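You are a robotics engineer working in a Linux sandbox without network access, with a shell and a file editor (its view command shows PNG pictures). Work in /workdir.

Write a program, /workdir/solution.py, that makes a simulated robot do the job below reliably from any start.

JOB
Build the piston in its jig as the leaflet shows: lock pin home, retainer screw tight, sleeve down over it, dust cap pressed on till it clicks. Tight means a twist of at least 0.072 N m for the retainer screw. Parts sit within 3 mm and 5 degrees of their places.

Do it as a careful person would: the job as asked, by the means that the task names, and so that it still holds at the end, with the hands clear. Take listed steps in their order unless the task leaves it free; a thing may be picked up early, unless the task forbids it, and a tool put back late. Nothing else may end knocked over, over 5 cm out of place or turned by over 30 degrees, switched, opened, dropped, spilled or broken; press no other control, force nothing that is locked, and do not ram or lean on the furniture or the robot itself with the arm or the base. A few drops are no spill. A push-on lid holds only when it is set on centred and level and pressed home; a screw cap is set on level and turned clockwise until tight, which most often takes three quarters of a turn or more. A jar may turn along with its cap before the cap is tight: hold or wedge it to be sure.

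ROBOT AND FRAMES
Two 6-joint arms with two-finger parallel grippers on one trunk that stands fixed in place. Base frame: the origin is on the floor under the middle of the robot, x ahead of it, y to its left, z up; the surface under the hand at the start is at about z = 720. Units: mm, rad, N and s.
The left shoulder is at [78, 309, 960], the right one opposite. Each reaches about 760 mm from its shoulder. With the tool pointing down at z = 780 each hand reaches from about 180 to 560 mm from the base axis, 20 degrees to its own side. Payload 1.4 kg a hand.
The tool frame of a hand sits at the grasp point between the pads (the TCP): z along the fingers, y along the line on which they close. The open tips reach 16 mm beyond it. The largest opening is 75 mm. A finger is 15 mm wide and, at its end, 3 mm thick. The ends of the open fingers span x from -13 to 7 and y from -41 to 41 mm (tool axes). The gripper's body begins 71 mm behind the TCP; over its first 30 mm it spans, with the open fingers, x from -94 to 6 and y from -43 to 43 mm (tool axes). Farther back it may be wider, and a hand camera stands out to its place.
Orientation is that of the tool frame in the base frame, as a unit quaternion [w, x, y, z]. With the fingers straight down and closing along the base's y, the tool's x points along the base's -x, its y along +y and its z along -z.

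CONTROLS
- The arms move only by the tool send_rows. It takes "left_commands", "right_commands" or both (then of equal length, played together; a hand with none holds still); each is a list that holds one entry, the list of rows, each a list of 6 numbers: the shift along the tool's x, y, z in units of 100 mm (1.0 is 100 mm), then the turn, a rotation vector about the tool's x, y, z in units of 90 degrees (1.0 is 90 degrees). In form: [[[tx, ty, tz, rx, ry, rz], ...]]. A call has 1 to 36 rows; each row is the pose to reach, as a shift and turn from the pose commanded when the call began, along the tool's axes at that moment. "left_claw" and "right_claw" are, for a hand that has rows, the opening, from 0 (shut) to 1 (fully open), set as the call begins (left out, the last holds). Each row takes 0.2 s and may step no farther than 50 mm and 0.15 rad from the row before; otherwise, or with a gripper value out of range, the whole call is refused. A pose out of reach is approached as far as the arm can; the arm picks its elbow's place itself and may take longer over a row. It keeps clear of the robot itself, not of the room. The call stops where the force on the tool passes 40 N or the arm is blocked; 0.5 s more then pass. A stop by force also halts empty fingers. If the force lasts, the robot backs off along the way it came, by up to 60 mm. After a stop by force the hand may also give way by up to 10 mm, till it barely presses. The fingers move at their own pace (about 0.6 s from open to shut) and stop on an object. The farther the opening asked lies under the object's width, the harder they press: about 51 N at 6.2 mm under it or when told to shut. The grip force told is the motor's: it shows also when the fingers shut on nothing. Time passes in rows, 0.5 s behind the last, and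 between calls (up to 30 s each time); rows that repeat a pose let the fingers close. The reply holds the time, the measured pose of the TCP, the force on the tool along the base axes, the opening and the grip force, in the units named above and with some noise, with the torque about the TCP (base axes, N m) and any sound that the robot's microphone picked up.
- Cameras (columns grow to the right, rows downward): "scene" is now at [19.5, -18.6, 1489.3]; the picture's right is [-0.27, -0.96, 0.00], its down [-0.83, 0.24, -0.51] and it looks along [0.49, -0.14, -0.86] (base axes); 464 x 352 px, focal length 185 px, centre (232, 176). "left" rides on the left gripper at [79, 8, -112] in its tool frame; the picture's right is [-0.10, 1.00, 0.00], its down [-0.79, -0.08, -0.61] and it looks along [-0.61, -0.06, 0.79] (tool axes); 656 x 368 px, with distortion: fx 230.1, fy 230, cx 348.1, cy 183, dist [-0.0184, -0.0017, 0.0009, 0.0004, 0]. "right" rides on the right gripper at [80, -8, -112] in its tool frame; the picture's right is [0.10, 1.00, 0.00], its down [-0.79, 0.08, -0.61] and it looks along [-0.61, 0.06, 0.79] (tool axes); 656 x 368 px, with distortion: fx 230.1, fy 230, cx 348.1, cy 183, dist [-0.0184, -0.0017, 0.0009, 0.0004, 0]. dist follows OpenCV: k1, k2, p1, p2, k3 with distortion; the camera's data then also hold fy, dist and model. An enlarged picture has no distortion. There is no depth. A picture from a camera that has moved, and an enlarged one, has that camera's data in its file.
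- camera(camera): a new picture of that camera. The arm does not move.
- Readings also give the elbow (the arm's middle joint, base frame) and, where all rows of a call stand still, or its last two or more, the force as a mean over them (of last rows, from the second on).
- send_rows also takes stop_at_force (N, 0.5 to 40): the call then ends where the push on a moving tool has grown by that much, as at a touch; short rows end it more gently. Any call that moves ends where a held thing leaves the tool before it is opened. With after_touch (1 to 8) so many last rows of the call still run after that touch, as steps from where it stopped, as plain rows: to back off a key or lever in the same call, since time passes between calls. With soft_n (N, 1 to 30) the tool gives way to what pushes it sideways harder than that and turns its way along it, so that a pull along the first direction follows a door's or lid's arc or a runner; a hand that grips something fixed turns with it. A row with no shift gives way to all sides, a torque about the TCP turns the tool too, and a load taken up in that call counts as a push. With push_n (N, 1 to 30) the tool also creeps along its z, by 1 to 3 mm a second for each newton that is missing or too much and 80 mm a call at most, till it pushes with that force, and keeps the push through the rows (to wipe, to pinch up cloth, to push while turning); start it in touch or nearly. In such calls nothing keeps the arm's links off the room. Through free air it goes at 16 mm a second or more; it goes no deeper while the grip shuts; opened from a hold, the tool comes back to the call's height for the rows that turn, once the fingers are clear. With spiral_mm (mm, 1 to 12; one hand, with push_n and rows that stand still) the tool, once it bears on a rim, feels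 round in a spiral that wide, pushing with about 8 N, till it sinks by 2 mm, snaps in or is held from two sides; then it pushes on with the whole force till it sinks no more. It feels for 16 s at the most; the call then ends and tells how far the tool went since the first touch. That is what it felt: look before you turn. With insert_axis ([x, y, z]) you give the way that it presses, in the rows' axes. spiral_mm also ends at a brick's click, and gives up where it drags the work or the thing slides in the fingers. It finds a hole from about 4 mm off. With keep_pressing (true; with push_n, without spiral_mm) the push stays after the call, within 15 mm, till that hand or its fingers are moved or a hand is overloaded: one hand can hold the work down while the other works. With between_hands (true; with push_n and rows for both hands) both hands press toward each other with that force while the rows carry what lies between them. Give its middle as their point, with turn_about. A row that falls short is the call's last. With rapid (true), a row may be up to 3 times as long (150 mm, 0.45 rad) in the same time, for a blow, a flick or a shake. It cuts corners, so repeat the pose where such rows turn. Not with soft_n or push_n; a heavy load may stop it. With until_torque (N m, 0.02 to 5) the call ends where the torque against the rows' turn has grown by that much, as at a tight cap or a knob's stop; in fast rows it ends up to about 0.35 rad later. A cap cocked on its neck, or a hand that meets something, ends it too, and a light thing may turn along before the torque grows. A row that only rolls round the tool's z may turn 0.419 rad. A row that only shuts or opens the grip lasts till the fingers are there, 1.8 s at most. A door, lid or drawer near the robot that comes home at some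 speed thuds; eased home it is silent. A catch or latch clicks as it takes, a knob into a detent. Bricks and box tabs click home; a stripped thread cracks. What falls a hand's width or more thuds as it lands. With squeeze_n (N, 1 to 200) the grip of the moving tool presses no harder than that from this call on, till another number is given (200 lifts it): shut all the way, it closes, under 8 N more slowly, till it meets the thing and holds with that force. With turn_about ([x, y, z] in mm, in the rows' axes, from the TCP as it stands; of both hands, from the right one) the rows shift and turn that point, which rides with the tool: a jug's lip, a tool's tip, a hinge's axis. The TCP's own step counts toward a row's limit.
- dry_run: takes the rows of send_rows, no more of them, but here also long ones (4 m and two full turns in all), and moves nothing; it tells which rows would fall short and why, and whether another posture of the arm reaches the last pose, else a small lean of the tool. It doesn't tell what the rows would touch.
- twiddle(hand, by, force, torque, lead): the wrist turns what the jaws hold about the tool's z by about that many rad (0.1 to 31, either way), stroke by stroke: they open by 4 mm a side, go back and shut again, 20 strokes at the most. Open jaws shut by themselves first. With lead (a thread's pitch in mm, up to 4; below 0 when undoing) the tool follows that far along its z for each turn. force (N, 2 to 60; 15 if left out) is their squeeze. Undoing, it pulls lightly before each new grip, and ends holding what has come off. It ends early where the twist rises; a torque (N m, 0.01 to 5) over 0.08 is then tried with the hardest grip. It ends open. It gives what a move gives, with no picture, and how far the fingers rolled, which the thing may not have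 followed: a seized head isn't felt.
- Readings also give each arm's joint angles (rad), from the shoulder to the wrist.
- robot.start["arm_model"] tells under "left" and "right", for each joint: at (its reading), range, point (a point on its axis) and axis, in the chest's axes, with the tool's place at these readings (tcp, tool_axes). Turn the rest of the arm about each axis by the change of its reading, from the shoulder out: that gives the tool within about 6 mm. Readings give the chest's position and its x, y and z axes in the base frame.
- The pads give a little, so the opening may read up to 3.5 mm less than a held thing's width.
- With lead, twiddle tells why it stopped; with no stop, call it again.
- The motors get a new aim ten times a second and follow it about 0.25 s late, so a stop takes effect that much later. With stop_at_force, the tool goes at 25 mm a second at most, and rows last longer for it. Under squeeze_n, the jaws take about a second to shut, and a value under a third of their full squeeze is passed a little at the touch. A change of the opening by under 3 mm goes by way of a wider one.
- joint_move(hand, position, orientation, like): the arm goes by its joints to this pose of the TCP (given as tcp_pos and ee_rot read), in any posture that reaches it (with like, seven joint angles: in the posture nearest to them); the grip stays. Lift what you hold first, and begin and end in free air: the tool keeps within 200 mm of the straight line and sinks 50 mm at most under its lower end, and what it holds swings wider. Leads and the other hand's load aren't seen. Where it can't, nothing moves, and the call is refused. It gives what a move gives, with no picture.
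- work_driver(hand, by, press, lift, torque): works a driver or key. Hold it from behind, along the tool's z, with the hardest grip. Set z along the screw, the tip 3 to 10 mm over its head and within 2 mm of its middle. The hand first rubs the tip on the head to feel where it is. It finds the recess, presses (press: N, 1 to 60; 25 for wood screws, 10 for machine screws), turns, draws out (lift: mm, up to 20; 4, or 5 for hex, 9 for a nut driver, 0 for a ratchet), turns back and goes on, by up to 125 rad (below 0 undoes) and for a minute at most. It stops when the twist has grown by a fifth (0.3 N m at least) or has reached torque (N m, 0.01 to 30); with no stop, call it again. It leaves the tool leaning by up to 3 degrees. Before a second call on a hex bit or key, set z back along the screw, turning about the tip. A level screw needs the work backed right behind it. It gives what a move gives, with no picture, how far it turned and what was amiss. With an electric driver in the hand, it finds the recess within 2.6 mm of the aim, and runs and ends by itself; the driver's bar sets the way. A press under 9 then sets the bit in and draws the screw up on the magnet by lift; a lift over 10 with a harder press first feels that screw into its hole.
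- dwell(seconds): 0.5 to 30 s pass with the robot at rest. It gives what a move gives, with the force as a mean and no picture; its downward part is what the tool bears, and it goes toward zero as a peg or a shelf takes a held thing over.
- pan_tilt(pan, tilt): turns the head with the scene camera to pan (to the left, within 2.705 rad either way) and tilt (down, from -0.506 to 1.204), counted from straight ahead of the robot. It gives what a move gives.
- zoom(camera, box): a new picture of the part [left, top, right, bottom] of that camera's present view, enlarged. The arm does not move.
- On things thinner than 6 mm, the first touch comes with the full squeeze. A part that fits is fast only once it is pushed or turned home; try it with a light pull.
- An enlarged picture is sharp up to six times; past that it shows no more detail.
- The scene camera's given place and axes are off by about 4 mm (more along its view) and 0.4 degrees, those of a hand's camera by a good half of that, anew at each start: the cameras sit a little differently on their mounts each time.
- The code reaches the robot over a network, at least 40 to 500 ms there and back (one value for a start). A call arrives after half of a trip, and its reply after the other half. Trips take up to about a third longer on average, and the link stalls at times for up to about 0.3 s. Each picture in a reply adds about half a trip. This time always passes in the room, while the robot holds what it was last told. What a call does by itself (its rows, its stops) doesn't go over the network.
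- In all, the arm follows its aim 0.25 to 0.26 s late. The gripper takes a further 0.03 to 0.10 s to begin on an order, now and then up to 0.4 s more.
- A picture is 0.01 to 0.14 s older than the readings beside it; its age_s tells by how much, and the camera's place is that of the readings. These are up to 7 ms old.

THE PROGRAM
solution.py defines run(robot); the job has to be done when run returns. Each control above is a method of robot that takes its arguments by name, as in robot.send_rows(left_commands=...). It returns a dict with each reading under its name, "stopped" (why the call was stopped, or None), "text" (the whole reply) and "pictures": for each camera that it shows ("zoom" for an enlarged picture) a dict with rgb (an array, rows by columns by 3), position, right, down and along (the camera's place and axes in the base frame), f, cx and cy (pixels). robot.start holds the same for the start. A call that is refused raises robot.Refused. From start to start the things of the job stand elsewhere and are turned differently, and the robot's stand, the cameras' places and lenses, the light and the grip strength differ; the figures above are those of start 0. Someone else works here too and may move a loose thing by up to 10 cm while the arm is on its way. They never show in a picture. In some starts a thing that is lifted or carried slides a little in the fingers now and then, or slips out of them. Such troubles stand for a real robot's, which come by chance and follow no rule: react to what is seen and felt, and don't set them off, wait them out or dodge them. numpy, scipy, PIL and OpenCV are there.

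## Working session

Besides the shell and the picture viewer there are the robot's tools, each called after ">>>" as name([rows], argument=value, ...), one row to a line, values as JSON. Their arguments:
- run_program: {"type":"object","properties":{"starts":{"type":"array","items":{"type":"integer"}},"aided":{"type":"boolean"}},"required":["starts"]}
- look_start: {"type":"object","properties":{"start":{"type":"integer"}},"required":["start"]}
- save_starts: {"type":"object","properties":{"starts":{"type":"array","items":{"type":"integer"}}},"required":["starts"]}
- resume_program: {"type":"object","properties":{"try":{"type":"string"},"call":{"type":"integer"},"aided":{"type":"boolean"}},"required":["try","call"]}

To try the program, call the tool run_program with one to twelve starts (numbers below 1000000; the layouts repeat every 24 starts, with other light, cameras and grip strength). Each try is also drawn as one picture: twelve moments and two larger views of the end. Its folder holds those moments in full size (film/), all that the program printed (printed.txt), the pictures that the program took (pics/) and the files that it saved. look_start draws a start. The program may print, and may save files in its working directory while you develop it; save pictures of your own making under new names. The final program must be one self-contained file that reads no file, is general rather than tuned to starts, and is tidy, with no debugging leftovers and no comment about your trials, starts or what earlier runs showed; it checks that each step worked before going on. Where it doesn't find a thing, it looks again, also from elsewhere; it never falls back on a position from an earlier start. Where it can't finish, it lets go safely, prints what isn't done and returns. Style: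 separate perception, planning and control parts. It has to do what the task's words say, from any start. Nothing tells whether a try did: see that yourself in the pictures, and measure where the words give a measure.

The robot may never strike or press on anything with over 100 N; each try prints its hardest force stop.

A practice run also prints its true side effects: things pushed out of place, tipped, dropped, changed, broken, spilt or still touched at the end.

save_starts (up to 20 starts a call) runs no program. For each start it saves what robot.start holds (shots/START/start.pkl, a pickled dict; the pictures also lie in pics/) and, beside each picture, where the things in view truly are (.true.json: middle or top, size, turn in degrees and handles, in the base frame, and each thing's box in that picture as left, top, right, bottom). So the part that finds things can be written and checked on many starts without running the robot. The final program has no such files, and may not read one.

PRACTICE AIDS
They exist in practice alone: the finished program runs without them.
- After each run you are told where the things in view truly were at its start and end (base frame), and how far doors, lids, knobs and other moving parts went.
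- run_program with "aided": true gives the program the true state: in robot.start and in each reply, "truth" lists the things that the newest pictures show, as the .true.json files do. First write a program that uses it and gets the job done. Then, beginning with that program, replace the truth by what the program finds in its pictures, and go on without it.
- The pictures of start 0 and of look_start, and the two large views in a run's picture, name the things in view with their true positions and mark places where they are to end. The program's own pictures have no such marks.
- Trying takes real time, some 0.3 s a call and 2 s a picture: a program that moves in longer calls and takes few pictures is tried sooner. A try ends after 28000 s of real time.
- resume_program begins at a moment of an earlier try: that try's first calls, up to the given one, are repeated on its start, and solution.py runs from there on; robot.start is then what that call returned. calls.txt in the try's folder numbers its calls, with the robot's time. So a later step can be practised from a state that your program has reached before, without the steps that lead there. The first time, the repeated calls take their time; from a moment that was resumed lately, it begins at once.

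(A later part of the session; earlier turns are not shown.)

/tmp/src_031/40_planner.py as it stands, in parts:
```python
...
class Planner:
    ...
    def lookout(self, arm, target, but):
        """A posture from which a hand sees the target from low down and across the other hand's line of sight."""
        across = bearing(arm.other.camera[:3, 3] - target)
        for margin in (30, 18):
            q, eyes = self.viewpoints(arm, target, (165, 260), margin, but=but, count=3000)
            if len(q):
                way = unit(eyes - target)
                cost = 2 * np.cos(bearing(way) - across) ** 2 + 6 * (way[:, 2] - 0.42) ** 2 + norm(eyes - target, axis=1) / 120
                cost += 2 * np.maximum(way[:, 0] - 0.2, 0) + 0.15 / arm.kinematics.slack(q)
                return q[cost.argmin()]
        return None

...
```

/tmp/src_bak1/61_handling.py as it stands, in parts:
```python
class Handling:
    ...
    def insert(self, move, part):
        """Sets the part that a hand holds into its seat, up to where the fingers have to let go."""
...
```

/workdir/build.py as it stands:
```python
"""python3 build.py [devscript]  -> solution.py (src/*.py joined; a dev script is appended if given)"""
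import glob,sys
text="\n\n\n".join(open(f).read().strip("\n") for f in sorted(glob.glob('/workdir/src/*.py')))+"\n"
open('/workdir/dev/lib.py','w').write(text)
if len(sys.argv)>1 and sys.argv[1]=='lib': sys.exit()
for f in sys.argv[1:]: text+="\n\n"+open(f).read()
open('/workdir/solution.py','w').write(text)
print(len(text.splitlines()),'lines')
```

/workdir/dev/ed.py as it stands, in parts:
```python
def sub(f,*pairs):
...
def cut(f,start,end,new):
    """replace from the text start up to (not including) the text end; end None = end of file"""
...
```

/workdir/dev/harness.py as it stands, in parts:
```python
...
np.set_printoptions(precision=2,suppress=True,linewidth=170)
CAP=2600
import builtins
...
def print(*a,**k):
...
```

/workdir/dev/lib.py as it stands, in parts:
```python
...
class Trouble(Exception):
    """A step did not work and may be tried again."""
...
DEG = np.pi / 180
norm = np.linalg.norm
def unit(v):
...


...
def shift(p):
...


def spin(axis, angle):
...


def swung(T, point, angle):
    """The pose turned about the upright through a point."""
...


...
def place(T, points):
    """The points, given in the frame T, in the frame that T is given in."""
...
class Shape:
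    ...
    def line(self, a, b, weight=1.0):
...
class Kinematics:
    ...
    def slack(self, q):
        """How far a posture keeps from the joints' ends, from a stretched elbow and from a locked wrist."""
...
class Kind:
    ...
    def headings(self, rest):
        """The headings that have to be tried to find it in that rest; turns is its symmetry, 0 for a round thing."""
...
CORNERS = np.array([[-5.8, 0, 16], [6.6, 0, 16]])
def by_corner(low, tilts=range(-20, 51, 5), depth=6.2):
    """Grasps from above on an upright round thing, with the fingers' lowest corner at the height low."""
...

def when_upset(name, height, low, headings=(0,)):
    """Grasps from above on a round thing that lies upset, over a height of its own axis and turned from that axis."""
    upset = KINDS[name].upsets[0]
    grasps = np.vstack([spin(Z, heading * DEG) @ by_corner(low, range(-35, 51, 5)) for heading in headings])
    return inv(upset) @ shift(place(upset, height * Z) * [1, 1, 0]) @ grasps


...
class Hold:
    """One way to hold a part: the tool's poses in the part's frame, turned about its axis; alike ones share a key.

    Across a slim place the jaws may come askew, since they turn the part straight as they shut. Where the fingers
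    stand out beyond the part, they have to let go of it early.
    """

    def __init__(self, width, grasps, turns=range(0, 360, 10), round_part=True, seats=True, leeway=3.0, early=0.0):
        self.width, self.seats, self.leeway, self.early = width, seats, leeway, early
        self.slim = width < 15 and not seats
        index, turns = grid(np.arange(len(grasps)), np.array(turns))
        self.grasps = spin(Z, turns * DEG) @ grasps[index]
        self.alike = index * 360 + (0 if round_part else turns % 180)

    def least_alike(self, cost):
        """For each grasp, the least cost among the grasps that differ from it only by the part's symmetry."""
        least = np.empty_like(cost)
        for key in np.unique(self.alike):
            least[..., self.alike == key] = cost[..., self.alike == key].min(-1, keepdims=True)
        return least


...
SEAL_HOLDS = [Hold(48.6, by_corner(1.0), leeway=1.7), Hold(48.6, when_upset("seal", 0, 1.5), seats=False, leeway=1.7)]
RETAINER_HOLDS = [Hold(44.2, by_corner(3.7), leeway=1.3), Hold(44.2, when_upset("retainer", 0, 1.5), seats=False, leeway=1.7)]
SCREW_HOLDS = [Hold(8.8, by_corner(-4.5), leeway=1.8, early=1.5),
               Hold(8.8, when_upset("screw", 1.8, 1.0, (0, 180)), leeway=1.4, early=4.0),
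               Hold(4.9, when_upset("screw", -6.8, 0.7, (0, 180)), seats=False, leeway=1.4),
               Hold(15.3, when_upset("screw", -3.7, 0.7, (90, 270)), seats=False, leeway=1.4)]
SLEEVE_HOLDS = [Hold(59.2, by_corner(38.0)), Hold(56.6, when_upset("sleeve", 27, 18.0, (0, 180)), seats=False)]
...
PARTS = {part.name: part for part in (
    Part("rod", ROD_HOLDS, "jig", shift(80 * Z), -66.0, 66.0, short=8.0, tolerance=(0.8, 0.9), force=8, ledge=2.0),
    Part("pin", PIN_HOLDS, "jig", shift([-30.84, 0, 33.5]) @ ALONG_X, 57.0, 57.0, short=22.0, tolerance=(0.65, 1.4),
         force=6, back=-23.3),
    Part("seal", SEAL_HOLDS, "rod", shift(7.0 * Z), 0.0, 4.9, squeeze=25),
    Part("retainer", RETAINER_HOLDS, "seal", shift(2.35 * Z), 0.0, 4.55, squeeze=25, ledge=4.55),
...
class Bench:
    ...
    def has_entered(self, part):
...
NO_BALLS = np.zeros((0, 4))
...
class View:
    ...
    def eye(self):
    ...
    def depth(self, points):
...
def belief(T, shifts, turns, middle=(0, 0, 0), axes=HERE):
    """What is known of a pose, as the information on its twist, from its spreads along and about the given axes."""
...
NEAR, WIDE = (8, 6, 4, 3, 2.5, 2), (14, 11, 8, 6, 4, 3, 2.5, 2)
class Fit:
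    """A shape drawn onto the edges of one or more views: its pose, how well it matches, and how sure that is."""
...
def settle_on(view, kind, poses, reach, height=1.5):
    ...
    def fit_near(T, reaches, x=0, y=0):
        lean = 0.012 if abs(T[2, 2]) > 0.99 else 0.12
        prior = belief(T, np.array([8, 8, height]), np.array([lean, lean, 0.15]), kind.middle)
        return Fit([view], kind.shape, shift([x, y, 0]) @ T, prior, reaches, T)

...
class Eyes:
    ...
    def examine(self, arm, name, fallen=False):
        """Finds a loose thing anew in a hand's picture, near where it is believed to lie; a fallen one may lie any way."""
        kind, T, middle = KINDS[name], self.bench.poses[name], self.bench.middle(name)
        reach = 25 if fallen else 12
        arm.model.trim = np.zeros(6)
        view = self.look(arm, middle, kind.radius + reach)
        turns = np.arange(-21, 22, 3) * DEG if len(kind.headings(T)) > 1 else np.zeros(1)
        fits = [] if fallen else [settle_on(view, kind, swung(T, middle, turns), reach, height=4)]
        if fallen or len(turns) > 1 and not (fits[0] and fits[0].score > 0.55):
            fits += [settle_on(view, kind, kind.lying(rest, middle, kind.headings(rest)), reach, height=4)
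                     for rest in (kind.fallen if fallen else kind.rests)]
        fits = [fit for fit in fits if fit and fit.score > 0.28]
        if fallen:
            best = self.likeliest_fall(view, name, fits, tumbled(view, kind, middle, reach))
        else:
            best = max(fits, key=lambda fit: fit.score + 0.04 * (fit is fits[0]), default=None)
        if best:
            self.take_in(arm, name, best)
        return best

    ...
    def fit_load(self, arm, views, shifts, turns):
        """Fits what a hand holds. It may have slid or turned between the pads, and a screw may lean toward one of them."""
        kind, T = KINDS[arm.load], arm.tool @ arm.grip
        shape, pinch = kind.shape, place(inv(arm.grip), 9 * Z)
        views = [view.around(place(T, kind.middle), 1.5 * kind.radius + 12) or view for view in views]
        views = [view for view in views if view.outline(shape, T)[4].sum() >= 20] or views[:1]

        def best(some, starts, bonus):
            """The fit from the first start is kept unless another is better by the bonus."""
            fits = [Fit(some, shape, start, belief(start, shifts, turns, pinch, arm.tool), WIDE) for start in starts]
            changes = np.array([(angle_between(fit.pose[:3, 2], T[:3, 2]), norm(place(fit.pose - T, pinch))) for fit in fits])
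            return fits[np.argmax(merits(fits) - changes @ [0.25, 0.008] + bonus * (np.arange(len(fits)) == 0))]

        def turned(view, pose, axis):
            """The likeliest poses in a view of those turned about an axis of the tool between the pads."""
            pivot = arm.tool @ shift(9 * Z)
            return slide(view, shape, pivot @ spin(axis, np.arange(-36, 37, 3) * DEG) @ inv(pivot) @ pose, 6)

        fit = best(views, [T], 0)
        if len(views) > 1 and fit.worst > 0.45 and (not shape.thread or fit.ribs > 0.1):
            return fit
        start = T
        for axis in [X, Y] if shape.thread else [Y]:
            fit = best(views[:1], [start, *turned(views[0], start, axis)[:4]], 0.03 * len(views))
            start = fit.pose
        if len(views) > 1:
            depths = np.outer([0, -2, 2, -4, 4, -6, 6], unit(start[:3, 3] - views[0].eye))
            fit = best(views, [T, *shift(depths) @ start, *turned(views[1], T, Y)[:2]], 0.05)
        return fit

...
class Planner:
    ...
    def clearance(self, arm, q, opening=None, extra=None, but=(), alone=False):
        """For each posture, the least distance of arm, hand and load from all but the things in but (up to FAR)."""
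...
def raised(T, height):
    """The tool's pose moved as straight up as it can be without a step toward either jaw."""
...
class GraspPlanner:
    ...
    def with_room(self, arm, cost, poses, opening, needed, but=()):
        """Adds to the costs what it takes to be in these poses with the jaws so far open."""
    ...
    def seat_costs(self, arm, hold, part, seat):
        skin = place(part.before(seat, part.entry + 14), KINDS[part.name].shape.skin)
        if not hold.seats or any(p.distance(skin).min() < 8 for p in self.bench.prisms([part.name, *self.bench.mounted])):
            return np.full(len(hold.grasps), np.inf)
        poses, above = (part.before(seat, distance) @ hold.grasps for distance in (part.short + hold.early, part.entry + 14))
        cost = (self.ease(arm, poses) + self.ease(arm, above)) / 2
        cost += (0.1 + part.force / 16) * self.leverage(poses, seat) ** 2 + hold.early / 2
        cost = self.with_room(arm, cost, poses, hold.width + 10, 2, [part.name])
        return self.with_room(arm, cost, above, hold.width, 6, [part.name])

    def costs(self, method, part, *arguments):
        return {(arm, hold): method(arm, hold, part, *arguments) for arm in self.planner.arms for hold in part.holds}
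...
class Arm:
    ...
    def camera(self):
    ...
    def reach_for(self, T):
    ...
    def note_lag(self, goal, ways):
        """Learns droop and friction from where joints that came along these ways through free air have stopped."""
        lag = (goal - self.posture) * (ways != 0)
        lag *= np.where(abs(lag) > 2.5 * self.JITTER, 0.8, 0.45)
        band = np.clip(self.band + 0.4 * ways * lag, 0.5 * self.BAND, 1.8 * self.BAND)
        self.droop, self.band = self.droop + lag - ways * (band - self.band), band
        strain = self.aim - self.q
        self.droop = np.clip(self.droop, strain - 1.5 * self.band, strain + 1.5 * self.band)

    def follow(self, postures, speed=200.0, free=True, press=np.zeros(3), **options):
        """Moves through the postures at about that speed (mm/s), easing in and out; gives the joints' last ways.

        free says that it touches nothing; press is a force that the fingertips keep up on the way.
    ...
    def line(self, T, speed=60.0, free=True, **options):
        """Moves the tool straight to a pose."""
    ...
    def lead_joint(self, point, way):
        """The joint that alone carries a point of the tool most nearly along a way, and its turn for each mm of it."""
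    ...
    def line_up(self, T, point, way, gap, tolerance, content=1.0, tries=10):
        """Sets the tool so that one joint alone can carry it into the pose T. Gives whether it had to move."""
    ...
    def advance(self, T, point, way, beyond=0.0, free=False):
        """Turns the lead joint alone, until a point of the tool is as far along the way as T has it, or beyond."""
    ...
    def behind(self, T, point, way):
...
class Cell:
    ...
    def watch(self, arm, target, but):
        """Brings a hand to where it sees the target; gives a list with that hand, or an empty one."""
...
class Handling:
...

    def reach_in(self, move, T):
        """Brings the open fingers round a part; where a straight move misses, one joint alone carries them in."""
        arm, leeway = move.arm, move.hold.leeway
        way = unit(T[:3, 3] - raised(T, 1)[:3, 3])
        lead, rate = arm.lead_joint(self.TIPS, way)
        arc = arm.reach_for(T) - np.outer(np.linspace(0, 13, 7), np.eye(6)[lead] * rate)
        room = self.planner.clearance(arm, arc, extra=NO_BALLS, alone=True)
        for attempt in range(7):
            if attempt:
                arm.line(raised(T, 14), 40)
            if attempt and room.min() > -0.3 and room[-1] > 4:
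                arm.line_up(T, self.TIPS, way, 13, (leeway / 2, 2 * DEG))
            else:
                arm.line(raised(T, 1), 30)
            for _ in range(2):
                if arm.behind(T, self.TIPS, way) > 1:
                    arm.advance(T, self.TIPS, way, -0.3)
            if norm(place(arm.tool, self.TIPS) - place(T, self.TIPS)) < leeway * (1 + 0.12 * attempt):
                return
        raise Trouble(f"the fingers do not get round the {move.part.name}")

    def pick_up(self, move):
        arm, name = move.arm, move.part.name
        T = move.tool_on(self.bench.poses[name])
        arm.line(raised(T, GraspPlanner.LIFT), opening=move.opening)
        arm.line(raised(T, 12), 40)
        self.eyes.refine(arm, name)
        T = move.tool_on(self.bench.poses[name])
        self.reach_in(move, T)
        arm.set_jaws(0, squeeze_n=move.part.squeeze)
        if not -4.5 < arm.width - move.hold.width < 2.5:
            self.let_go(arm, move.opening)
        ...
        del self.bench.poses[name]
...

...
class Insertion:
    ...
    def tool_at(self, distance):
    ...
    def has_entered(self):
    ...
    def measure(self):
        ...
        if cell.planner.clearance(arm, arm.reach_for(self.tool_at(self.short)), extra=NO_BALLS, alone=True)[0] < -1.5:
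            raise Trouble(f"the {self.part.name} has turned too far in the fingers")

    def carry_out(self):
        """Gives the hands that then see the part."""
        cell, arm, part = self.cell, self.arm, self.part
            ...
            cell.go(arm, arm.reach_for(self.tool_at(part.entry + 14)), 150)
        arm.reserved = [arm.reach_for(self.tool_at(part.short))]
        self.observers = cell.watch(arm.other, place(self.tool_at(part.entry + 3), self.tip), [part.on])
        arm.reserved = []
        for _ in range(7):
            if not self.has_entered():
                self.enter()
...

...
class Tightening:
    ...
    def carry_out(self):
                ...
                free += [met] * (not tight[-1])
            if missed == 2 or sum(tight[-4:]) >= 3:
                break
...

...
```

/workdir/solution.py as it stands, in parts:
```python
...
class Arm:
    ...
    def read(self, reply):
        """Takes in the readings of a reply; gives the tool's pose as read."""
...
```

```bash
cd /workdir; python3 - <<'EOF'
import sys; sys.path.insert(0,'dev')
from ed import *
sub('23_parts.py',
("def when_upset(name, height, low, headings=(0,)):","def when_upset(name, height, low, headings=(0,), depth=6.2):"),
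("by_corner(low, range(-35, 51, 5)) for heading","by_corner(low, range(-35, 51, 5), depth) for heading"),
("""    stand out beyond the part, they have to let go of it early.
""","""    stand out beyond the part, they have to let go of it early. They may end leeway off their pose, and by so much
    more as grounded says where they reach down to what the part lies on.
"""),
("seats=True, leeway=3.0, early=0.0):\n        self.width, self.seats, self.leeway, self.early = width, seats, leeway, early",
 "seats=True, leeway=3.0, early=0.0,\n                 grounded=0.0):\n        self.width, self.seats, self.leeway, self.early, self.grounded = width, seats, leeway, early, grounded"),
("""RETAINER_HOLDS = [Hold(44.2, by_corner(3.7), leeway=1.3)""","""RETAINER_HOLDS = [Hold(44.2, by_corner(3.9), leeway=1.3)"""),
("""when_upset("screw", 1.8, 1.0, (0, 180)), leeway=1.4, early=4.0),""","""when_upset("screw", 1.8, 1.0, (0, 180), 8.3), leeway=1.4, early=3.0, grounded=3.0),"""),
("""(0, 180)), seats=False, leeway=1.4),
               Hold(15.3, when_upset("screw", -3.7, 0.7, (90, 270)), seats=False, leeway=1.4)]""","""(0, 180)), seats=False, leeway=1.4, grounded=3.0),
               Hold(15.3, when_upset("screw", -3.7, 0.7, (90, 270)), seats=False, leeway=1.4, grounded=3.0)]"""))
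sub('31_find.py',("lean = 0.012 if abs(T[2, 2]) > 0.99 else 0.12","lean = 0.12 if kind.turns and abs(T[2, 2]) < 0.99 else 0.012"))
sub('32_eyes.py',
("reach = 25 if fallen else 12\n","reach, height = 25 if fallen else 12, min(4, kind.radius / 8)\n"),
("swung(T, middle, turns), reach, height=4)]","swung(T, middle, turns), reach, height)]"),
("kind.headings(rest)), reach, height=4)\n","kind.headings(rest)), reach, height)\n"),
("[4].sum() >= 20] or views[:1]","[4].sum() >= 12] or views[:1]"),
("""            fits = [Fit(some, shape, start, belief(start, shifts, turns, pinch, arm.tool), WIDE) for start in starts]
""","""            depth = np.array([np.inf, np.inf, 0.5 if len(some) == 1 else np.inf])
            fits = [Fit(some, shape, start, belief(start, shifts, turns, pinch, arm.tool)
                        + belief(start, depth, np.inf, pinch, some[0].pose), WIDE) for start in starts]
"""),
('"""The fit from the first start is kept unless another is better by the bonus."""','"""The fit from the first start is kept unless another is better by the bonus; one view tells little of depth."""'))
sub('41_grasps.py',
("""        cost = self.with_room(arm, cost, poses, hold.width + 10, 2, [part.name])
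""","""        cost = self.with_room(arm, cost, poses, hold.width + 10, 2, [part.name])
        for slip in shift(9 * Z) @ spin(Y, np.array([-5, 5]) * DEG) @ shift(-9 * Z):
            cost += 2 * np.isinf(self.with_room(arm, cost, poses @ slip, hold.width, -1, [part.name]))
"""))
sub('50_arm.py',
("""        strain = self.aim - self.q
        self.droop = np.clip(self.droop, strain - 1.5 * self.band, strain + 1.5 * self.band)
""","""        strain = self.aim - self.q
        self.droop = np.clip(np.clip(self.droop, strain - 1.5 * self.band, strain + 1.5 * self.band), -2.5 * DEG, 2.5 * DEG)
        if abs(strain).max() > 5 * DEG:
            self.droop = np.zeros(6)
            raise Trouble(f"something holds the {self.side} arm up")
"""))
cut('61_handling.py','    def reach_in(','    def pick_up(','''    def reach_in(self, move, T):
        """Brings the open fingers round a part; where a straight move misses, one joint alone carries them in."""
        arm, hold = move.arm, move.hold
        way = unit(T[:3, 3] - raised(T, 1)[:3, 3])
        lead, rate = arm.lead_joint(self.TIPS, way)
        arc = arm.reach_for(T) - np.outer(np.linspace(0, 13, 7), np.eye(6)[lead] * rate)
        room, blocked = self.planner.clearance(arm, arc, extra=NO_BALLS, alone=True), 0
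        for attempt in range(7):
            if attempt:
                arm.line(raised(T, 14), 40)
            if attempt and room.min() > -0.3 and room[-1] > 4:
                arm.line_up(T, self.TIPS, way, 13, (hold.leeway / 2, 2 * DEG))
                arm.advance(T, self.TIPS, way, -3, free=True)
            else:
                arm.line(raised(T, 1), 30)
            for _ in range(2):
                if arm.behind(T, self.TIPS, way) > 1:
                    arm.advance(T, self.TIPS, way, -0.3)
            left = arm.behind(T, self.TIPS, way)
            miss = place(T, self.TIPS) - place(arm.tool, self.TIPS) - np.clip(left, 0, hold.grounded) * way
            if norm(miss) < hold.leeway * (1 + 0.12 * attempt):
                return
            blocked += left > hold.grounded + hold.leeway + 1.5
            if blocked == 3:
                break
        raise Trouble(f"the fingers do not get round the {move.part.name}")

''')
sub('62_fitting.py',
("""            raise Trouble(f"the {self.part.name} has turned too far in the fingers")
""","""            raise Trouble(f"the {self.part.name} has turned too far in the fingers")
        if self.short > self.part.entry - 0.7 and not self.has_entered():
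            raise Trouble(f"the {self.part.name} sits too deep in the fingers")
"""),
("""        arm.reserved = [arm.reach_for(self.tool_at(part.short))]
        self.observers = cell.watch(arm.other, place(self.tool_at(part.entry + 3), self.tip), [part.on])
        arm.reserved = []
        for _ in range(7):
""","""        for attempt in range(7):
            if attempt % 2 == 0:
                arm.reserved = [arm.reach_for(self.tool_at(part.short))]
                self.observers = cell.watch(arm.other, place(self.tool_at(part.entry + 3), self.tip), [part.on])
                arm.reserved = []
"""),
("if missed == 2 or","if missed == 3 or"))
EOF
python3 build.py lib; cd dev; cat off.py | head -40; python3 - <<'EOF'
from lib import *
h=PARTS['screw'].holds[1]; G=h.grasps[h.alike%360==0][::36] if 0 else h.grasps[::36]
for g in G:
    c=place(g,CORNERS); print('tilt %4.0f'%(np.degrees(np.arctan2(g[0,2],-g[2,2]))),'corner axial',(-c[:,2]).round(1), 'cam side',g[2,0].round(2))
EOF
```

```text
"""offline cell from the surveys"""
from dv import *
import os,types
def offcell(s,fresh=False):
    v,t,d=survey(s); r=types.SimpleNamespace(start=d['start']); c=Cell(r)
    for a in c.arms: a.q=c.parking(a); a.aim=a.q.copy()
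    f=f'/workdir/dev/poses{s}.pkl'
    if fresh or not os.path.exists(f):
        c.eyes.overview=lambda n: v; c.eyes.survey(); pickle.dump(c.bench.poses,open(f,'wb'))
    c.bench.add('leaflet',*find_leaflet(v)); c.bench.poses=pickle.load(open(f,'rb'))
    jig=c.bench.poses['jig']; c.bench.poses['jig']=shift([*jig[:2,3],TABLE])@spin(Z,bearing(jig[:3,0]))
    return c
tilt   45 corner axial [-3.   5.8] cam side -0.71
tilt   50 corner axial [-3.9  5.6] cam side -0.77
tilt   55 corner axial [-4.8  5.4] cam side -0.82
tilt   60 corner axial [-5.7  5. ] cam side -0.87
tilt   65 corner axial [-6.6  4.6] cam side -0.91
tilt   70 corner axial [-7.5  4.1] cam side -0.94
tilt   75 corner axial [-8.4  3.5] cam side -0.97
tilt   80 corner axial [-5.2  7. ] cam side -0.98
tilt   85 corner axial [-6.3  6.1] cam side -1.0
tilt   90 corner axial [-7.2  5.2] cam side -1.0
tilt   95 corner axial [-8.1  4.3] cam side -1.0
tilt  100 corner axial [-8.8  3.4] cam side -0.98
tilt  105 corner axial [-9.5  2.5] cam side -0.97
tilt  110 corner axial [-10.1   1.6] cam side -0.94
tilt  115 corner axial [-10.6   0.7] cam side -0.91
tilt  120 corner axial [-11.   -0.3] cam side -0.87
tilt  125 corner axial [-10.8  -0.7] cam side -0.82
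tilt  130 corner axial [-10.2  -0.7] cam side -0.77
tilt  115 corner axial [  0.7 -10.6] cam side 0.91
tilt  110 corner axial [  1.6 -10.1] cam side 0.94
tilt  105 corner axial [ 2.5 -9.5] cam side 0.97
tilt  100 corner axial [ 3.4 -8.8] cam side 0.98
tilt   95 corner axial [ 4.3 -8.1] cam side 1.0
tilt   90 corner axial [ 5.2 -7.2] cam side 1.0
tilt   85 corner axial [ 6.1 -6.3] cam side 1.0
tilt   80 corner axial [ 2.9 -9.3] cam side 0.98
tilt   75 corner axial [ 3.5 -8.4] cam side 0.97
tilt   70 corner axial [ 4.1 -7.5] cam side 0.94
tilt   65 corner axial [ 4.6 -6.6] cam side 0.91
tilt   60 corner axial [ 5.  -5.7] cam side 0.87
tilt   55 corner axial [ 5.4 -4.8] cam side 0.82
tilt   50 corner axial [ 5.6 -3.9] cam side 0.77
tilt   45 corner axial [ 5.8 -3. ] cam side 0.71
tilt   40 corner axial [ 5.9 -2.1] cam side 0.64
tilt   35 corner axial [ 5.5 -1.7] cam side 0.57
tilt   30 corner axial [ 4.5 -1.7] cam side 0.5
```

```bash
cd /workdir; python3 - <<'EOF'
import sys; sys.path.insert(0,'dev')
from ed import *
sub('40_planner.py',('''        """A posture from which a hand sees the target from low down and across the other hand's line of sight."""''','''        """A new posture from which a hand sees the target from low down and across the other hand's line of sight."""'''),
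("""+ 0.15 / arm.kinematics.slack(q)
                return""","""+ 0.15 / arm.kinematics.slack(q)
                cost += np.exp(-(norm(eyes - arm.camera[:3, 3], axis=1) / 70) ** 2)
                return"""))
EOF
python3 build.py lib; cd dev; (python3 t9.py 0 1 2 3 4 5 > /tmp/p1.txt 2>&1 &  python3 t9.py 6 7 8 9 10 11 > /tmp/p2.txt 2>&1; wait); grep -E "start|pin|rod|screw|LOOP|no hand" /tmp/p1.txt /tmp/p2.txt -h | cut -c1-130; cat e3.py
```

```text
start 0
  rod      r h0 seat cost 4.6 open 17 skew 0 | pick tilt -38/slope 4 slack 0.69 | put tilt 48/slope 0 slack 0.52 1.0s
  pin      l h0 seat cost 4.5 open 18 skew 0 | pick tilt 28/slope 0 slack 0.84 | put tilt 37/slope 10 slack 0.44 0.6s
  screw    r h0 seat cost 3.1 open 18 skew 0 | pick tilt 24/slope 0 slack 0.91 | put tilt 25/slope 0 slack 1.03 1.4s
start 1
  rod      r h0 seat cost 3.5 open 17 skew 0 | pick tilt -34/slope 1 slack 0.55 | put tilt 40/slope 0 slack 1.21 0.6s
  pin      r h0 LAY  cost 7.0 open 18 skew 0 | pick tilt 4/slope 0 slack 0.90 | put tilt 6/slope 0 slack 0.53 2.3s
  pin      r h0 seat cost 4.2 open 18 skew 0 | pick tilt 9/slope 0 slack 0.58 | put tilt 14/slope 0 slack 0.91 0.8s
  screw    r h0 seat cost 3.9 open 18 skew 0 | pick tilt 45/slope 0 slack 0.52 | put tilt 45/slope 0 slack 1.25 0.7s
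start 2
  rod      r h3 LAY  cost 7.9 open 18 skew 0 | pick tilt 41/slope 3 slack 0.55 | put tilt 40/slope 4 slack 0.73 2.3s
  rod      l h0 seat cost 4.4 open 17 skew 0 | pick tilt -37/slope 0 slack 0.54 | put tilt 48/slope 0 slack 0.54 0.9s
  pin      l h0 LAY  cost 7.1 open 18 skew 0 | pick tilt 23/slope 0 slack 0.58 | put tilt 26/slope 0 slack 0.79 1.9s
  pin      r h0 seat cost 3.9 open 18 skew 0 | pick tilt 16/slope 0 slack 0.99 | put tilt 21/slope 0 slack 1.08 0.8s
  screw    r h0 seat cost 2.9 open 18 skew 0 | pick tilt 15/slope 0 slack 1.08 | put tilt 14/slope 0 slack 0.84 1.6s
start 3
  rod      l h0 seat cost 5.2 open 17 skew 0 | pick tilt 40/slope 1 slack 0.82 | put tilt -40/slope 0 slack 0.37 0.7s
  pin      l h0 seat cost 3.9 open 18 skew 0 | pick tilt 14/slope 0 slack 0.89 | put tilt 21/slope 0 slack 1.06 0.7s
  screw    l h0 seat cost 3.1 open 18 skew 0 | pick tilt 20/slope 0 slack 1.05 | put tilt 19/slope 0 slack 0.70 1.8s
start 4
  rod      l h1 LAY  cost 16.4 open 34 skew -38 | pick tilt 44/slope 0 slack 0.25 | put tilt 44/slope 0 slack 0.63 1.7s
  rod      r h0 seat cost 4.3 open 17 skew 0 | pick tilt -37/slope 0 slack 0.71 | put tilt 48/slope 0 slack 0.54 0.7s
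  pin      l h0 seat cost 3.8 open 18 skew 0 | pick tilt 26/slope 0 slack 1.06 | put tilt 36/slope 0 slack 0.57 0.6s
  screw    r h0 seat cost 3.7 open 18 skew 0 | pick tilt 39/slope 0 slack 0.93 | put tilt 40/slope 0 slack 1.29 0.9s
start 5
  rod      r h0 seat cost 7.5 open 17 skew 0 | pick tilt 27/slope 8 slack 1.11 | put tilt -59/slope 0 slack 0.26 0.5s
  pin      r h0 seat cost 3.9 open 18 skew 0 | pick tilt 9/slope 0 slack 1.09 | put tilt 14/slope 0 slack 1.15 0.7s
  screw    r h0 seat cost 3.2 open 18 skew 0 | pick tilt 9/slope 0 slack 0.65 | put tilt 10/slope 0 slack 0.72 1.2s
start 6
  rod      r h0 LAY  cost 6.4 open 17 skew 0 | pick tilt 18/slope 4 slack 0.85 | put tilt 18/slope 0 slack 1.14 2.4s
  rod      l h0 seat cost 4.3 open 17 skew 0 | pick tilt -29/slope 0 slack 0.57 | put tilt 56/slope 0 slack 0.59 0.9s
  pin      r h0 seat cost 4.0 open 18 skew 0 | pick tilt 13/slope 0 slack 0.78 | put tilt 21/slope 0 slack 1.16 0.9s
  screw    r h0 seat cost 3.5 open 18 skew 0 | pick tilt 30/slope 0 slack 0.43 | put tilt 30/slope 0 slack 1.25 1.5s
start 7
  rod      l h0 LAY  cost 6.4 open 17 skew 0 | pick tilt 9/slope 0 slack 0.75 | put tilt 10/slope 0 slack 0.84 2.5s
  rod      l h0 seat cost 4.4 open 17 skew 0 | pick tilt -30/slope 9 slack 0.47 | put tilt 56/slope 0 slack 0.72 0.7s
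  pin      r h0 seat cost 8.0 open 11 skew 0 | pick tilt 38/slope 19 slack 0.32 | put tilt 43/slope 0 slack 0.90 0.5s
  screw    r h0 seat cost 3.0 open 18 skew 0 | pick tilt 20/slope 0 slack 1.16 | put tilt 19/slope 0 slack 0.87 2.5s
start 8
  rod      l h0 seat cost 5.5 open 17 skew 0 | pick tilt -21/slope 0 slack 0.36 | put tilt 64/slope 0 slack 0.51 0.6s
  pin      r h0 seat cost 5.2 open 18 skew 0 | pick tilt 11/slope 10 slack 0.33 | put tilt 14/slope 0 slack 1.00 0.6s
  screw    r h0 seat cost 3.0 open 18 skew 0 | pick tilt 19/slope 0 slack 1.18 | put tilt 19/slope 0 slack 0.86 0.9s
start 9
  rod      r h0 LAY  cost 6.9 open 17 skew 0 | pick tilt -15/slope 0 slack 0.82 | put tilt -17/slope 9 slack 0.70 2.4s
  rod      r h0 seat cost 4.3 open 17 skew 0 | pick tilt -37/slope 0 slack 0.74 | put tilt 48/slope 0 slack 0.52 0.6s
  pin      r h1 LAY  cost 8.4 open 17 skew 0 | pick tilt 39/slope 0 slack 1.11 | put tilt 6/slope 5 slack 0.73 1.3s
  pin      r h0 seat cost 3.8 open 18 skew 0 | pick tilt 16/slope 0 slack 1.09 | put tilt 21/slope 0 slack 1.21 0.6s
  screw    r h0 seat cost 3.0 open 18 skew 0 | pick tilt 19/slope 0 slack 1.27 | put tilt 19/slope 0 slack 0.85 1.3s
start 10
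  rod      l h0 seat cost 4.7 open 17 skew 0 | pick tilt -31/slope 0 slack 0.41 | put tilt 56/slope 0 slack 0.49 0.5s
  pin      r h0 seat cost 8.5 open 18 skew 0 | pick tilt 12/slope 9 slack 0.33 | put tilt 14/slope 0 slack 0.85 0.4s
  screw    r h0 seat cost 4.9 open 18 skew 0 | pick tilt 24/slope 0 slack 0.85 | put tilt 25/slope 0 slack 0.95 0.9s
start 11
  rod      l h0 LAY  cost 6.4 open 17 skew 0 | pick tilt 34/slope 0 slack 1.01 | put tilt 34/slope 0 slack 1.22 1.3s
  rod      r h0 seat cost 4.4 open 17 skew 0 | pick tilt -37/slope 0 slack 0.74 | put tilt 48/slope 0 slack 0.54 0.5s
  pin      r h0 LAY  cost 10.8 open 11 skew 0 | pick tilt 16/slope 10 slack 0.21 | put tilt 16/slope 0 slack 1.13 1.7s
  pin      l h0 seat cost 4.1 open 18 skew 0 | pick tilt 30/slope 0 slack 0.99 | put tilt 36/slope 0 slack 0.55 0.5s
  screw    r h0 seat cost 3.0 open 18 skew 0 | pick tilt 19/slope 0 slack 1.25 | put tilt 19/slope 0 slack 0.80 1.0s
START=int(os.getcwd().split('start')[-1]) if 'start' in os.getcwd() else -1
def dev_run(robot,ck=None,only=None):
    LOGF[0]=open('log.txt','w'); px=proxy(robot); job=Job(px)
    if ck:
        c=restore(ck); job.cell=c; job.bench=c.bench; job.eyes=c.eyes; job.handling=Handling(c)
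    instrument(); t0=time.time()
    try:
        if not ck: job.cell.wake(); save('woken',job.cell)
        for part in PARTS.values():
            if part.name in job.bench.mounted or only and part.name not in only: continue
            try: job.mount(part)
            except job.troubles as t:
                print('FAILED',part.name,t); break
            save(part.name,job.cell); print('== real %.0f'%(time.time()-t0))
        job.withdraw()
    except TimeUp: print('TIME UP')
    except Exception: print(traceback.format_exc()); builtins.print(traceback.format_exc()[-900:])
    print('MOUNTED',job.bench.mounted,'t %.0f'%PX.clock)
def run(robot):
    dev_run(robot)
```

```bash
cd /workdir; sed -i 's/^CAP=2600/CAP=3200/' dev/harness.py; python3 build.py dev/harness.py dev/e3.py; rm -rf /tmp/src_032; cp -r src /tmp/src_032; python3 -c "
import ast;ast.parse(open('solution.py').read())"; df -h /workdir | tail -1
```

```text
2991 lines
/dev/vda        252G   11G   71G  14% /
```

>>> run_program(starts=[12,13,14,15,16,17], aided=false)

```text
start 12: the program ran to its end; ended at 1582 s after 722 calls; force stops 0; side effects: none; picture: runs/032_start12/film.png
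truly, at the start (base frame, mm): piston rod middle [545.0, -10.0, 744.0], turned -73.0 degrees; lock pin middle [628.0, -152.0, 729.0], turned -11.0 degrees; cup seal middle [383.0, -376.0, 745.0], turned -63.0 degrees; cup retainer middle [420.0, -447.0, 745.0], turned -63.0 degrees; flanged sleeve middle [326.0, -110.0, 746.0], turned 15.0 degrees; retainer screw middle [357.0, -249.0, 728.0], turned -138.0 degrees; dust cap middle [545.0, 176.0, 730.0], turned -134.0 degrees; electric cross screwdriver middle [549.0, -400.0, 879.0], turned -90.0 degrees; white seal board middle [395.0, -398.0, 733.0], turned -63.0 degrees; way bar (green end pushed in: it drives in; red: o middle [544.0, -400.0, 828.0], slid to 5.0 (shut -5.0, open 5.0); electric cross screwdriver shaft middle [550.0, -400.0, 775.0], turned to -0.0 degrees (shut 0.0, open 360.0); piston fork middle [530.0, 50.0, 758.0], turned -90.0 degrees
truly, at the end (base frame, mm): piston rod middle [470.0, -150.0, 773.0], turned 88.0 degrees; lock pin middle [455.0, -150.0, 753.0], turned -91.0 degrees; flanged sleeve middle [470.0, -150.0, 804.0], turned 7.0 degrees; dust cap middle [470.0, -150.0, 835.0], turned -174.0 degrees; white seal board middle [395.0, -398.0, 733.0], turned -63.0 degrees; electric cross screwdriver middle [549.0, -400.0, 879.0], turned -90.0 degrees; way bar (green end pushed in: it drives in; red: o middle [544.0, -400.0, 828.0], slid to 5.0 (shut -5.0, open 5.0); electric cross screwdriver shaft middle [550.0, -400.0, 775.0], turned to -0.0 degrees (shut 0.0, open 360.0)
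truly, parts that move: way bar (green end pushed in: it drives in; red: o slides from -5 (shut) to 5 (open) mm: 5 at the start, 5 to 5 on the way, 5 at the end; electric cross screwdriver shaft turns from 0 (shut) to 360 (open) degrees: -0 at the start, -0 to -0 on the way, -0 at the end
[722] MOUNTED ['jig', 'rod', 'pin', 'seal', 'retainer', 'screw', 'sleeve', 'cap'] t 1582

start 13: the program ran to its end; ended at 1513 s after 684 calls; force stops 1, the hardest at 40 N; side effects: none; picture: runs/032_start13/film.png
truly, at the start (base frame, mm): piston rod middle [593.0, -261.0, 741.0], turned -151.0 degrees; lock pin middle [479.0, 113.0, 729.0], turned -9.0 degrees; cup seal middle [351.0, -291.0, 745.0], turned -72.0 degrees; cup retainer middle [375.0, -367.0, 745.0], turned -72.0 degrees; flanged sleeve middle [502.0, 271.0, 746.0], turned -96.0 degrees; retainer screw middle [444.0, -542.0, 728.0], turned 5.0 degrees; dust cap middle [373.0, 124.0, 730.0], turned -114.0 degrees; white seal board middle [358.0, -315.0, 733.0], turned -72.0 degrees; piston fork middle [580.0, 50.0, 758.0], turned -90.0 degrees; electric cross screwdriver middle [599.0, -400.0, 879.0], turned -90.0 degrees; way bar (green end pushed in: it drives in; red: o middle [594.0, -400.0, 828.0], slid to 5.0 (shut -5.0, open 5.0)
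truly, at the end (base frame, mm): piston rod middle [520.0, -149.0, 773.0], turned 91.0 degrees; lock pin middle [505.0, -149.0, 753.0], turned -90.0 degrees; cup seal middle [520.0, -150.0, 810.0], turned -65.0 degrees; cup retainer middle [520.0, -149.0, 813.0], turned -24.0 degrees; flanged sleeve middle [519.0, -150.0, 804.0], turned -133.0 degrees; retainer screw middle [520.0, -149.0, 813.0], turned -11.0 degrees; dust cap middle [519.0, -150.0, 835.0], turned -148.0 degrees; white seal board middle [358.0, -315.0, 733.0], turned -72.0 degrees; electric cross screwdriver middle [599.0, -400.0, 879.0], turned -90.0 degrees; way bar (green end pushed in: it drives in; red: o middle [594.0, -400.0, 828.0], slid to 5.0 (shut -5.0, open 5.0); electric cross screwdriver shaft middle [600.0, -400.0, 775.0], turned to -0.0 degrees (shut 0.0, open 360.0)
truly, parts that move: way bar (green end pushed in: it drives in; red: o slides from -5 (shut) to 5 (open) mm: 5 at the start, 5 to 5 on the way, 5 at the end; electric cross screwdriver shaft turns from 0 (shut) to 360 (open) degrees: -0 at the start, -0 to -0 on the way, -0 at the end
[684] MOUNTED ['jig', 'rod', 'pin', 'seal', 'retainer', 'screw', 'sleeve', 'cap'] t 1513

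start 14: the program ran to its end; ended at 1590 s after 714 calls; force stops 0; side effects: none; picture: runs/032_start14/film.png
truly, at the start (base frame, mm): piston rod middle [342.0, -149.0, 741.0], turned -17.0 degrees; lock pin middle [412.0, -52.0, 729.0], turned -168.0 degrees; cup seal middle [447.0, -332.0, 745.0], turned -92.0 degrees; cup retainer middle [445.0, -412.0, 745.0], turned -92.0 degrees; flanged sleeve middle [330.0, 203.0, 746.0], turned 15.0 degrees; dust cap middle [539.0, 285.0, 730.0], turned 124.0 degrees; piston fork middle [580.0, 100.0, 758.0], turned -90.0 degrees; white seal board middle [447.0, -357.0, 733.0], turned -92.0 degrees; electric cross screwdriver middle [599.0, -350.0, 879.0], turned -90.0 degrees; way bar (green end pushed in: it drives in; red: o middle [594.0, -350.0, 828.0], slid to 5.0 (shut -5.0, open 5.0); electric cross screwdriver shaft middle [600.0, -350.0, 775.0], turned to -0.0 degrees (shut 0.0, open 360.0)
truly, at the end (base frame, mm): piston rod middle [520.0, -99.0, 773.0], turned -92.0 degrees; lock pin middle [505.0, -99.0, 753.0], turned -90.0 degrees; cup seal middle [520.0, -99.0, 810.0], turned -64.0 degrees; cup retainer middle [519.0, -100.0, 813.0], turned -51.0 degrees; flanged sleeve middle [519.0, -99.0, 804.0], turned -67.0 degrees; dust cap middle [519.0, -99.0, 835.0], turned 87.0 degrees; white seal board middle [447.0, -357.0, 733.0], turned -92.0 degrees; electric cross screwdriver middle [599.0, -350.0, 879.0], turned -90.0 degrees; way bar (green end pushed in: it drives in; red: o middle [594.0, -350.0, 828.0], slid to 5.0 (shut -5.0, open 5.0); electric cross screwdriver shaft middle [600.0, -350.0, 775.0], turned to -0.0 degrees (shut 0.0, open 360.0)
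truly, parts that move: way bar (green end pushed in: it drives in; red: o slides from -5 (shut) to 5 (open) mm: 5 at the start, 5 to 5 on the way, 5 at the end; electric cross screwdriver shaft turns from 0 (shut) to 360 (open) degrees: -0 at the start, -0 to -0 on the way, -0 at the end
[317] screw: the fingers did not shut on the screw as they should
[714] MOUNTED ['jig', 'rod', 'pin', 'seal', 'retainer', 'screw', 'sleeve', 'cap'] t 1590

start 15: the program ran to its end; ended at 1745 s after 810 calls; force stops 0; side effects: none; picture: runs/032_start15/film.png
truly, at the start (base frame, mm): piston rod middle [395.0, 160.0, 741.0], turned 127.0 degrees; lock pin middle [537.0, 15.0, 729.0], turned -67.0 degrees; cup seal middle [324.0, -283.0, 745.0], turned -61.0 degrees; cup retainer middle [363.0, -353.0, 745.0], turned -61.0 degrees; flanged sleeve middle [470.0, -215.0, 746.0], turned -6.0 degrees; retainer screw middle [482.0, -475.0, 728.0], turned -15.0 degrees; dust cap middle [651.0, 166.0, 730.0], turned 38.0 degrees; electric cross screwdriver middle [549.0, -350.0, 879.0], turned -90.0 degrees; white seal board middle [336.0, -305.0, 733.0], turned -61.0 degrees; way bar (green end pushed in: it drives in; red: o middle [544.0, -350.0, 828.0], slid to 5.0 (shut -5.0, open 5.0); piston fork middle [530.0, 100.0, 758.0], turned -90.0 degrees; electric cross screwdriver shaft middle [550.0, -350.0, 775.0], turned to -0.0 degrees (shut 0.0, open 360.0); leaflet middle [730.0, -149.0, 853.0], turned -82.0 degrees
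truly, at the end (base frame, mm): piston rod middle [470.0, -100.0, 773.0], turned 89.0 degrees; lock pin middle [455.0, -100.0, 753.0], turned -91.0 degrees; cup seal middle [470.0, -101.0, 810.0], turned -68.0 degrees; cup retainer middle [470.0, -101.0, 813.0], turned -36.0 degrees; flanged sleeve middle [470.0, -100.0, 804.0], turned 7.0 degrees; retainer screw middle [470.0, -100.0, 813.0], turned 5.0 degrees; dust cap middle [470.0, -100.0, 835.0], turned 14.0 degrees; white seal board middle [336.0, -305.0, 733.0], turned -61.0 degrees; electric cross screwdriver middle [549.0, -350.0, 879.0], turned -90.0 degrees; way bar (green end pushed in: it drives in; red: o middle [544.0, -350.0, 828.0], slid to 5.0 (shut -5.0, open 5.0); electric cross screwdriver shaft middle [550.0, -350.0, 775.0], turned to -0.0 degrees (shut 0.0, open 360.0)
truly, parts that move: way bar (green end pushed in: it drives in; red: o slides from -5 (shut) to 5 (open) mm: 5 at the start, 5 to 5 on the way, 5 at the end; electric cross screwdriver shaft turns from 0 (shut) to 360 (open) degrees: -0 at the start, -0 to -0 on the way, -0 at the end
[395] screw: the screw slipped out of the fingers
[444] screw: the screw slipped out of the fingers
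[810] MOUNTED ['jig', 'rod', 'pin', 'seal', 'retainer', 'screw', 'sleeve', 'cap'] t 1745

start 16: the program ran to its end; ended at 1879 s after 724 calls; force stops 0; side effects: none; picture: runs/032_start16/film.png
truly, at the start (base frame, mm): piston rod middle [587.0, -93.0, 745.0], turned -154.0 degrees; lock pin middle [554.0, 233.0, 729.0], turned -164.0 degrees; cup seal middle [348.0, -282.0, 745.0], turned -113.0 degrees; cup retainer middle [316.0, -355.0, 745.0], turned -113.0 degrees; flanged sleeve middle [422.0, 90.0, 746.0], turned -6.0 degrees; retainer screw middle [449.0, -38.0, 728.0], turned -149.0 degrees; dust cap middle [301.0, -111.0, 730.0], turned -41.0 degrees; white seal board middle [338.0, -305.0, 733.0], turned -113.0 degrees; electric cross screwdriver middle [599.0, -400.0, 879.0], turned -90.0 degrees; way bar (green end pushed in: it drives in; red: o middle [594.0, -400.0, 828.0], slid to 5.0 (shut -5.0, open 5.0); electric cross screwdriver shaft middle [600.0, -400.0, 775.0], turned to -0.0 degrees (shut 0.0, open 360.0); piston fork middle [580.0, 50.0, 758.0], turned -90.0 degrees
truly, at the end (base frame, mm): piston rod middle [520.0, -150.0, 773.0], turned -92.0 degrees; lock pin middle [505.0, -150.0, 753.0], turned -91.0 degrees; cup seal middle [521.0, -151.0, 810.0], turned -124.0 degrees; flanged sleeve middle [521.0, -150.0, 804.0], turned -33.0 degrees; retainer screw middle [520.0, -150.0, 813.0], turned 112.0 degrees; dust cap middle [521.0, -150.0, 835.0], turned -82.0 degrees; white seal board middle [338.0, -305.0, 733.0], turned -113.0 degrees; electric cross screwdriver middle [599.0, -400.0, 879.0], turned -90.0 degrees; way bar (green end pushed in: it drives in; red: o middle [594.0,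 -400.0, 828.0], slid to 5.0 (shut -5.0, open 5.0); electric cross screwdriver shaft middle [600.0, -400.0, 775.0], turned to -0.0 degrees (shut 0.0, open 360.0)
truly, parts that move: way bar (green end pushed in: it drives in; red: o slides from -5 (shut) to 5 (open) mm: 5 at the start, 5 to 5 on the way, 5 at the end; electric cross screwdriver shaft turns from 0 (shut) to 360 (open) degrees: -0 at the start, -0 to -0 on the way, -0 at the end
[724] MOUNTED ['jig', 'rod', 'pin', 'seal', 'retainer', 'screw', 'sleeve', 'cap'] t 1878

start 17: the program ran to its end; ended at 1673 s after 679 calls; force stops 0; side effects: none; picture: runs/032_start17/film.png
truly, at the start (base frame, mm): piston rod middle [454.0, 307.0, 741.0], turned 83.0 degrees; lock pin middle [483.0, -166.0, 729.0], turned 103.0 degrees; cup seal middle [327.0, -154.0, 745.0], turned -92.0 degrees; cup retainer middle [325.0, -234.0, 745.0], turned -92.0 degrees; flanged sleeve middle [292.0, 34.0, 746.0], turned 32.0 degrees; retainer screw middle [345.0, -28.0, 728.0], turned 76.0 degrees; dust cap middle [578.0, 291.0, 730.0], turned -16.0 degrees; white seal board middle [327.0, -179.0, 733.0], turned -92.0 degrees; electric cross screwdriver middle [549.0, -300.0, 879.0], turned -90.0 degrees; way bar (green end pushed in: it drives in; red: o middle [544.0, -300.0, 828.0], slid to 5.0 (shut -5.0, open 5.0); electric cross screwdriver shaft middle [550.0, -300.0, 775.0], turned to -0.0 degrees (shut 0.0, open 360.0); piston fork middle [530.0, 150.0, 758.0], turned -90.0 degrees
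truly, at the end (base frame, mm): lock pin middle [455.0, -50.0, 753.0], turned -91.0 degrees; cup seal middle [470.0, -50.0, 810.0], turned -104.0 degrees; cup retainer middle [470.0, -50.0, 813.0], turned -123.0 degrees; flanged sleeve middle [470.0, -51.0, 804.0], turned -9.0 degrees; dust cap middle [470.0, -51.0, 835.0], turned -52.0 degrees; electric cross screwdriver middle [549.0, -300.0, 879.0], turned -90.0 degrees; way bar (green end pushed in: it drives in; red: o middle [544.0, -300.0, 828.0], slid to 5.0 (shut -5.0, open 5.0); white seal board middle [327.0, -179.0, 733.0], turned -92.0 degrees; electric cross screwdriver shaft middle [550.0, -300.0, 775.0], turned to -0.0 degrees (shut 0.0, open 360.0)
truly, parts that move: way bar (green end pushed in: it drives in; red: o slides from -5 (shut) to 5 (open) mm: 5 at the start, 5 to 5 on the way, 5 at the end; electric cross screwdriver shaft turns from 0 (shut) to 360 (open) degrees: -0 at the start, -0 to -0 on the way, -0 at the end
[679] MOUNTED ['jig', 'rod', 'pin', 'seal', 'retainer', 'screw', 'sleeve', 'cap'] t 1672
```

```bash
cd /workdir; grep -n "reply" runs/032_start1[2-7]/log.txt | grep -v "heard None False$" | cut -c1-220 | head -30; grep -n "stopped" runs/032_start1[2-7]/log.txt | cut -c1-190; grep -h -E "checkpoint|== real" runs/032_start1[2-7]/log.txt | awk '{printf "%s ", ($2=="real"? "r"$3 : $3":"$7)} /cap/{getline; print "r"$3}'
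```

```text
runs/032_start12/log.txt:610:   [reply 713] None heard snap False
runs/032_start13/log.txt:541:   [reply 675] None heard snap False
runs/032_start14/log.txt:559:   [reply 705] None heard snap False
runs/032_start15/log.txt:340:   [reply 442] stopped in row 16 (right hand): the held thing left the tool; the commanded pose is now the measured one heard thud False
runs/032_start15/log.txt:643:   [reply 801] None heard snap False
runs/032_start16/log.txt:602:   [reply 715] None heard snap False
runs/032_start17/log.txt:564:   [reply 670] None heard snap False
runs/032_start13/log.txt:236:   [reply 306] stopped in row 5 (right hand): the force on the tool passed its limit at 40 N (the readings are from after the heard None False
runs/032_start13/log.txt:392:   [reply 496] stopped in row 12 (right hand): the held thing left the tool; the commanded pose is now the measured one heard None False
runs/032_start15/log.txt:99:   [reply 158] stopped in row 14 (right hand): the arm was blocked; the commanded pose is now the measured one heard None False
runs/032_start15/log.txt:134:   [reply 207] stopped in row 14 (right hand): the arm was blocked; the commanded pose is now the measured one heard None False
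runs/032_start15/log.txt:305:   [reply 393] stopped in row 13 (right hand): the held thing left the tool; the commanded pose is now the measured one heard None False
runs/032_start15/log.txt:340:   [reply 442] stopped in row 16 (right hand): the held thing left the tool; the commanded pose is now the measured one heard thud False
woken:151 rod:279 r303 pin:486 r545 seal:570 r644 retainer:660 r766 screw:1329 r1838 sleeve:1410 r1937 cap:1569 r2147
woken:142 rod:238 r264 pin:416 r462 seal:492 r556 retainer:574 r658 screw:1128 r1570 sleeve:1345 r1823 cap:1500 r1989
woken:140 rod:299 r318 pin:455 r487 seal:552 r613 retainer:636 r713 screw:1336 r1789 sleeve:1422 r1888 cap:1574 r2073
woken:151 rod:238 r274 pin:595 r695 seal:683 r811 retainer:765 r902 screw:1492 r1917 sleeve:1589 r2041 cap:1732 r2204
woken:176 rod:399 r393 pin:578 r578 seal:682 r699 retainer:852 r905 screw:1500 r1909 sleeve:1688 r2144 cap:1862 r2313
woken:160 rod:247 r251 pin:588 r637 seal:712 r787 retainer:822 r916 screw:1378 r1742 sleeve:1481 r1858 cap:1658 r2079
```

View /workdir/runs/032_start13/film.png

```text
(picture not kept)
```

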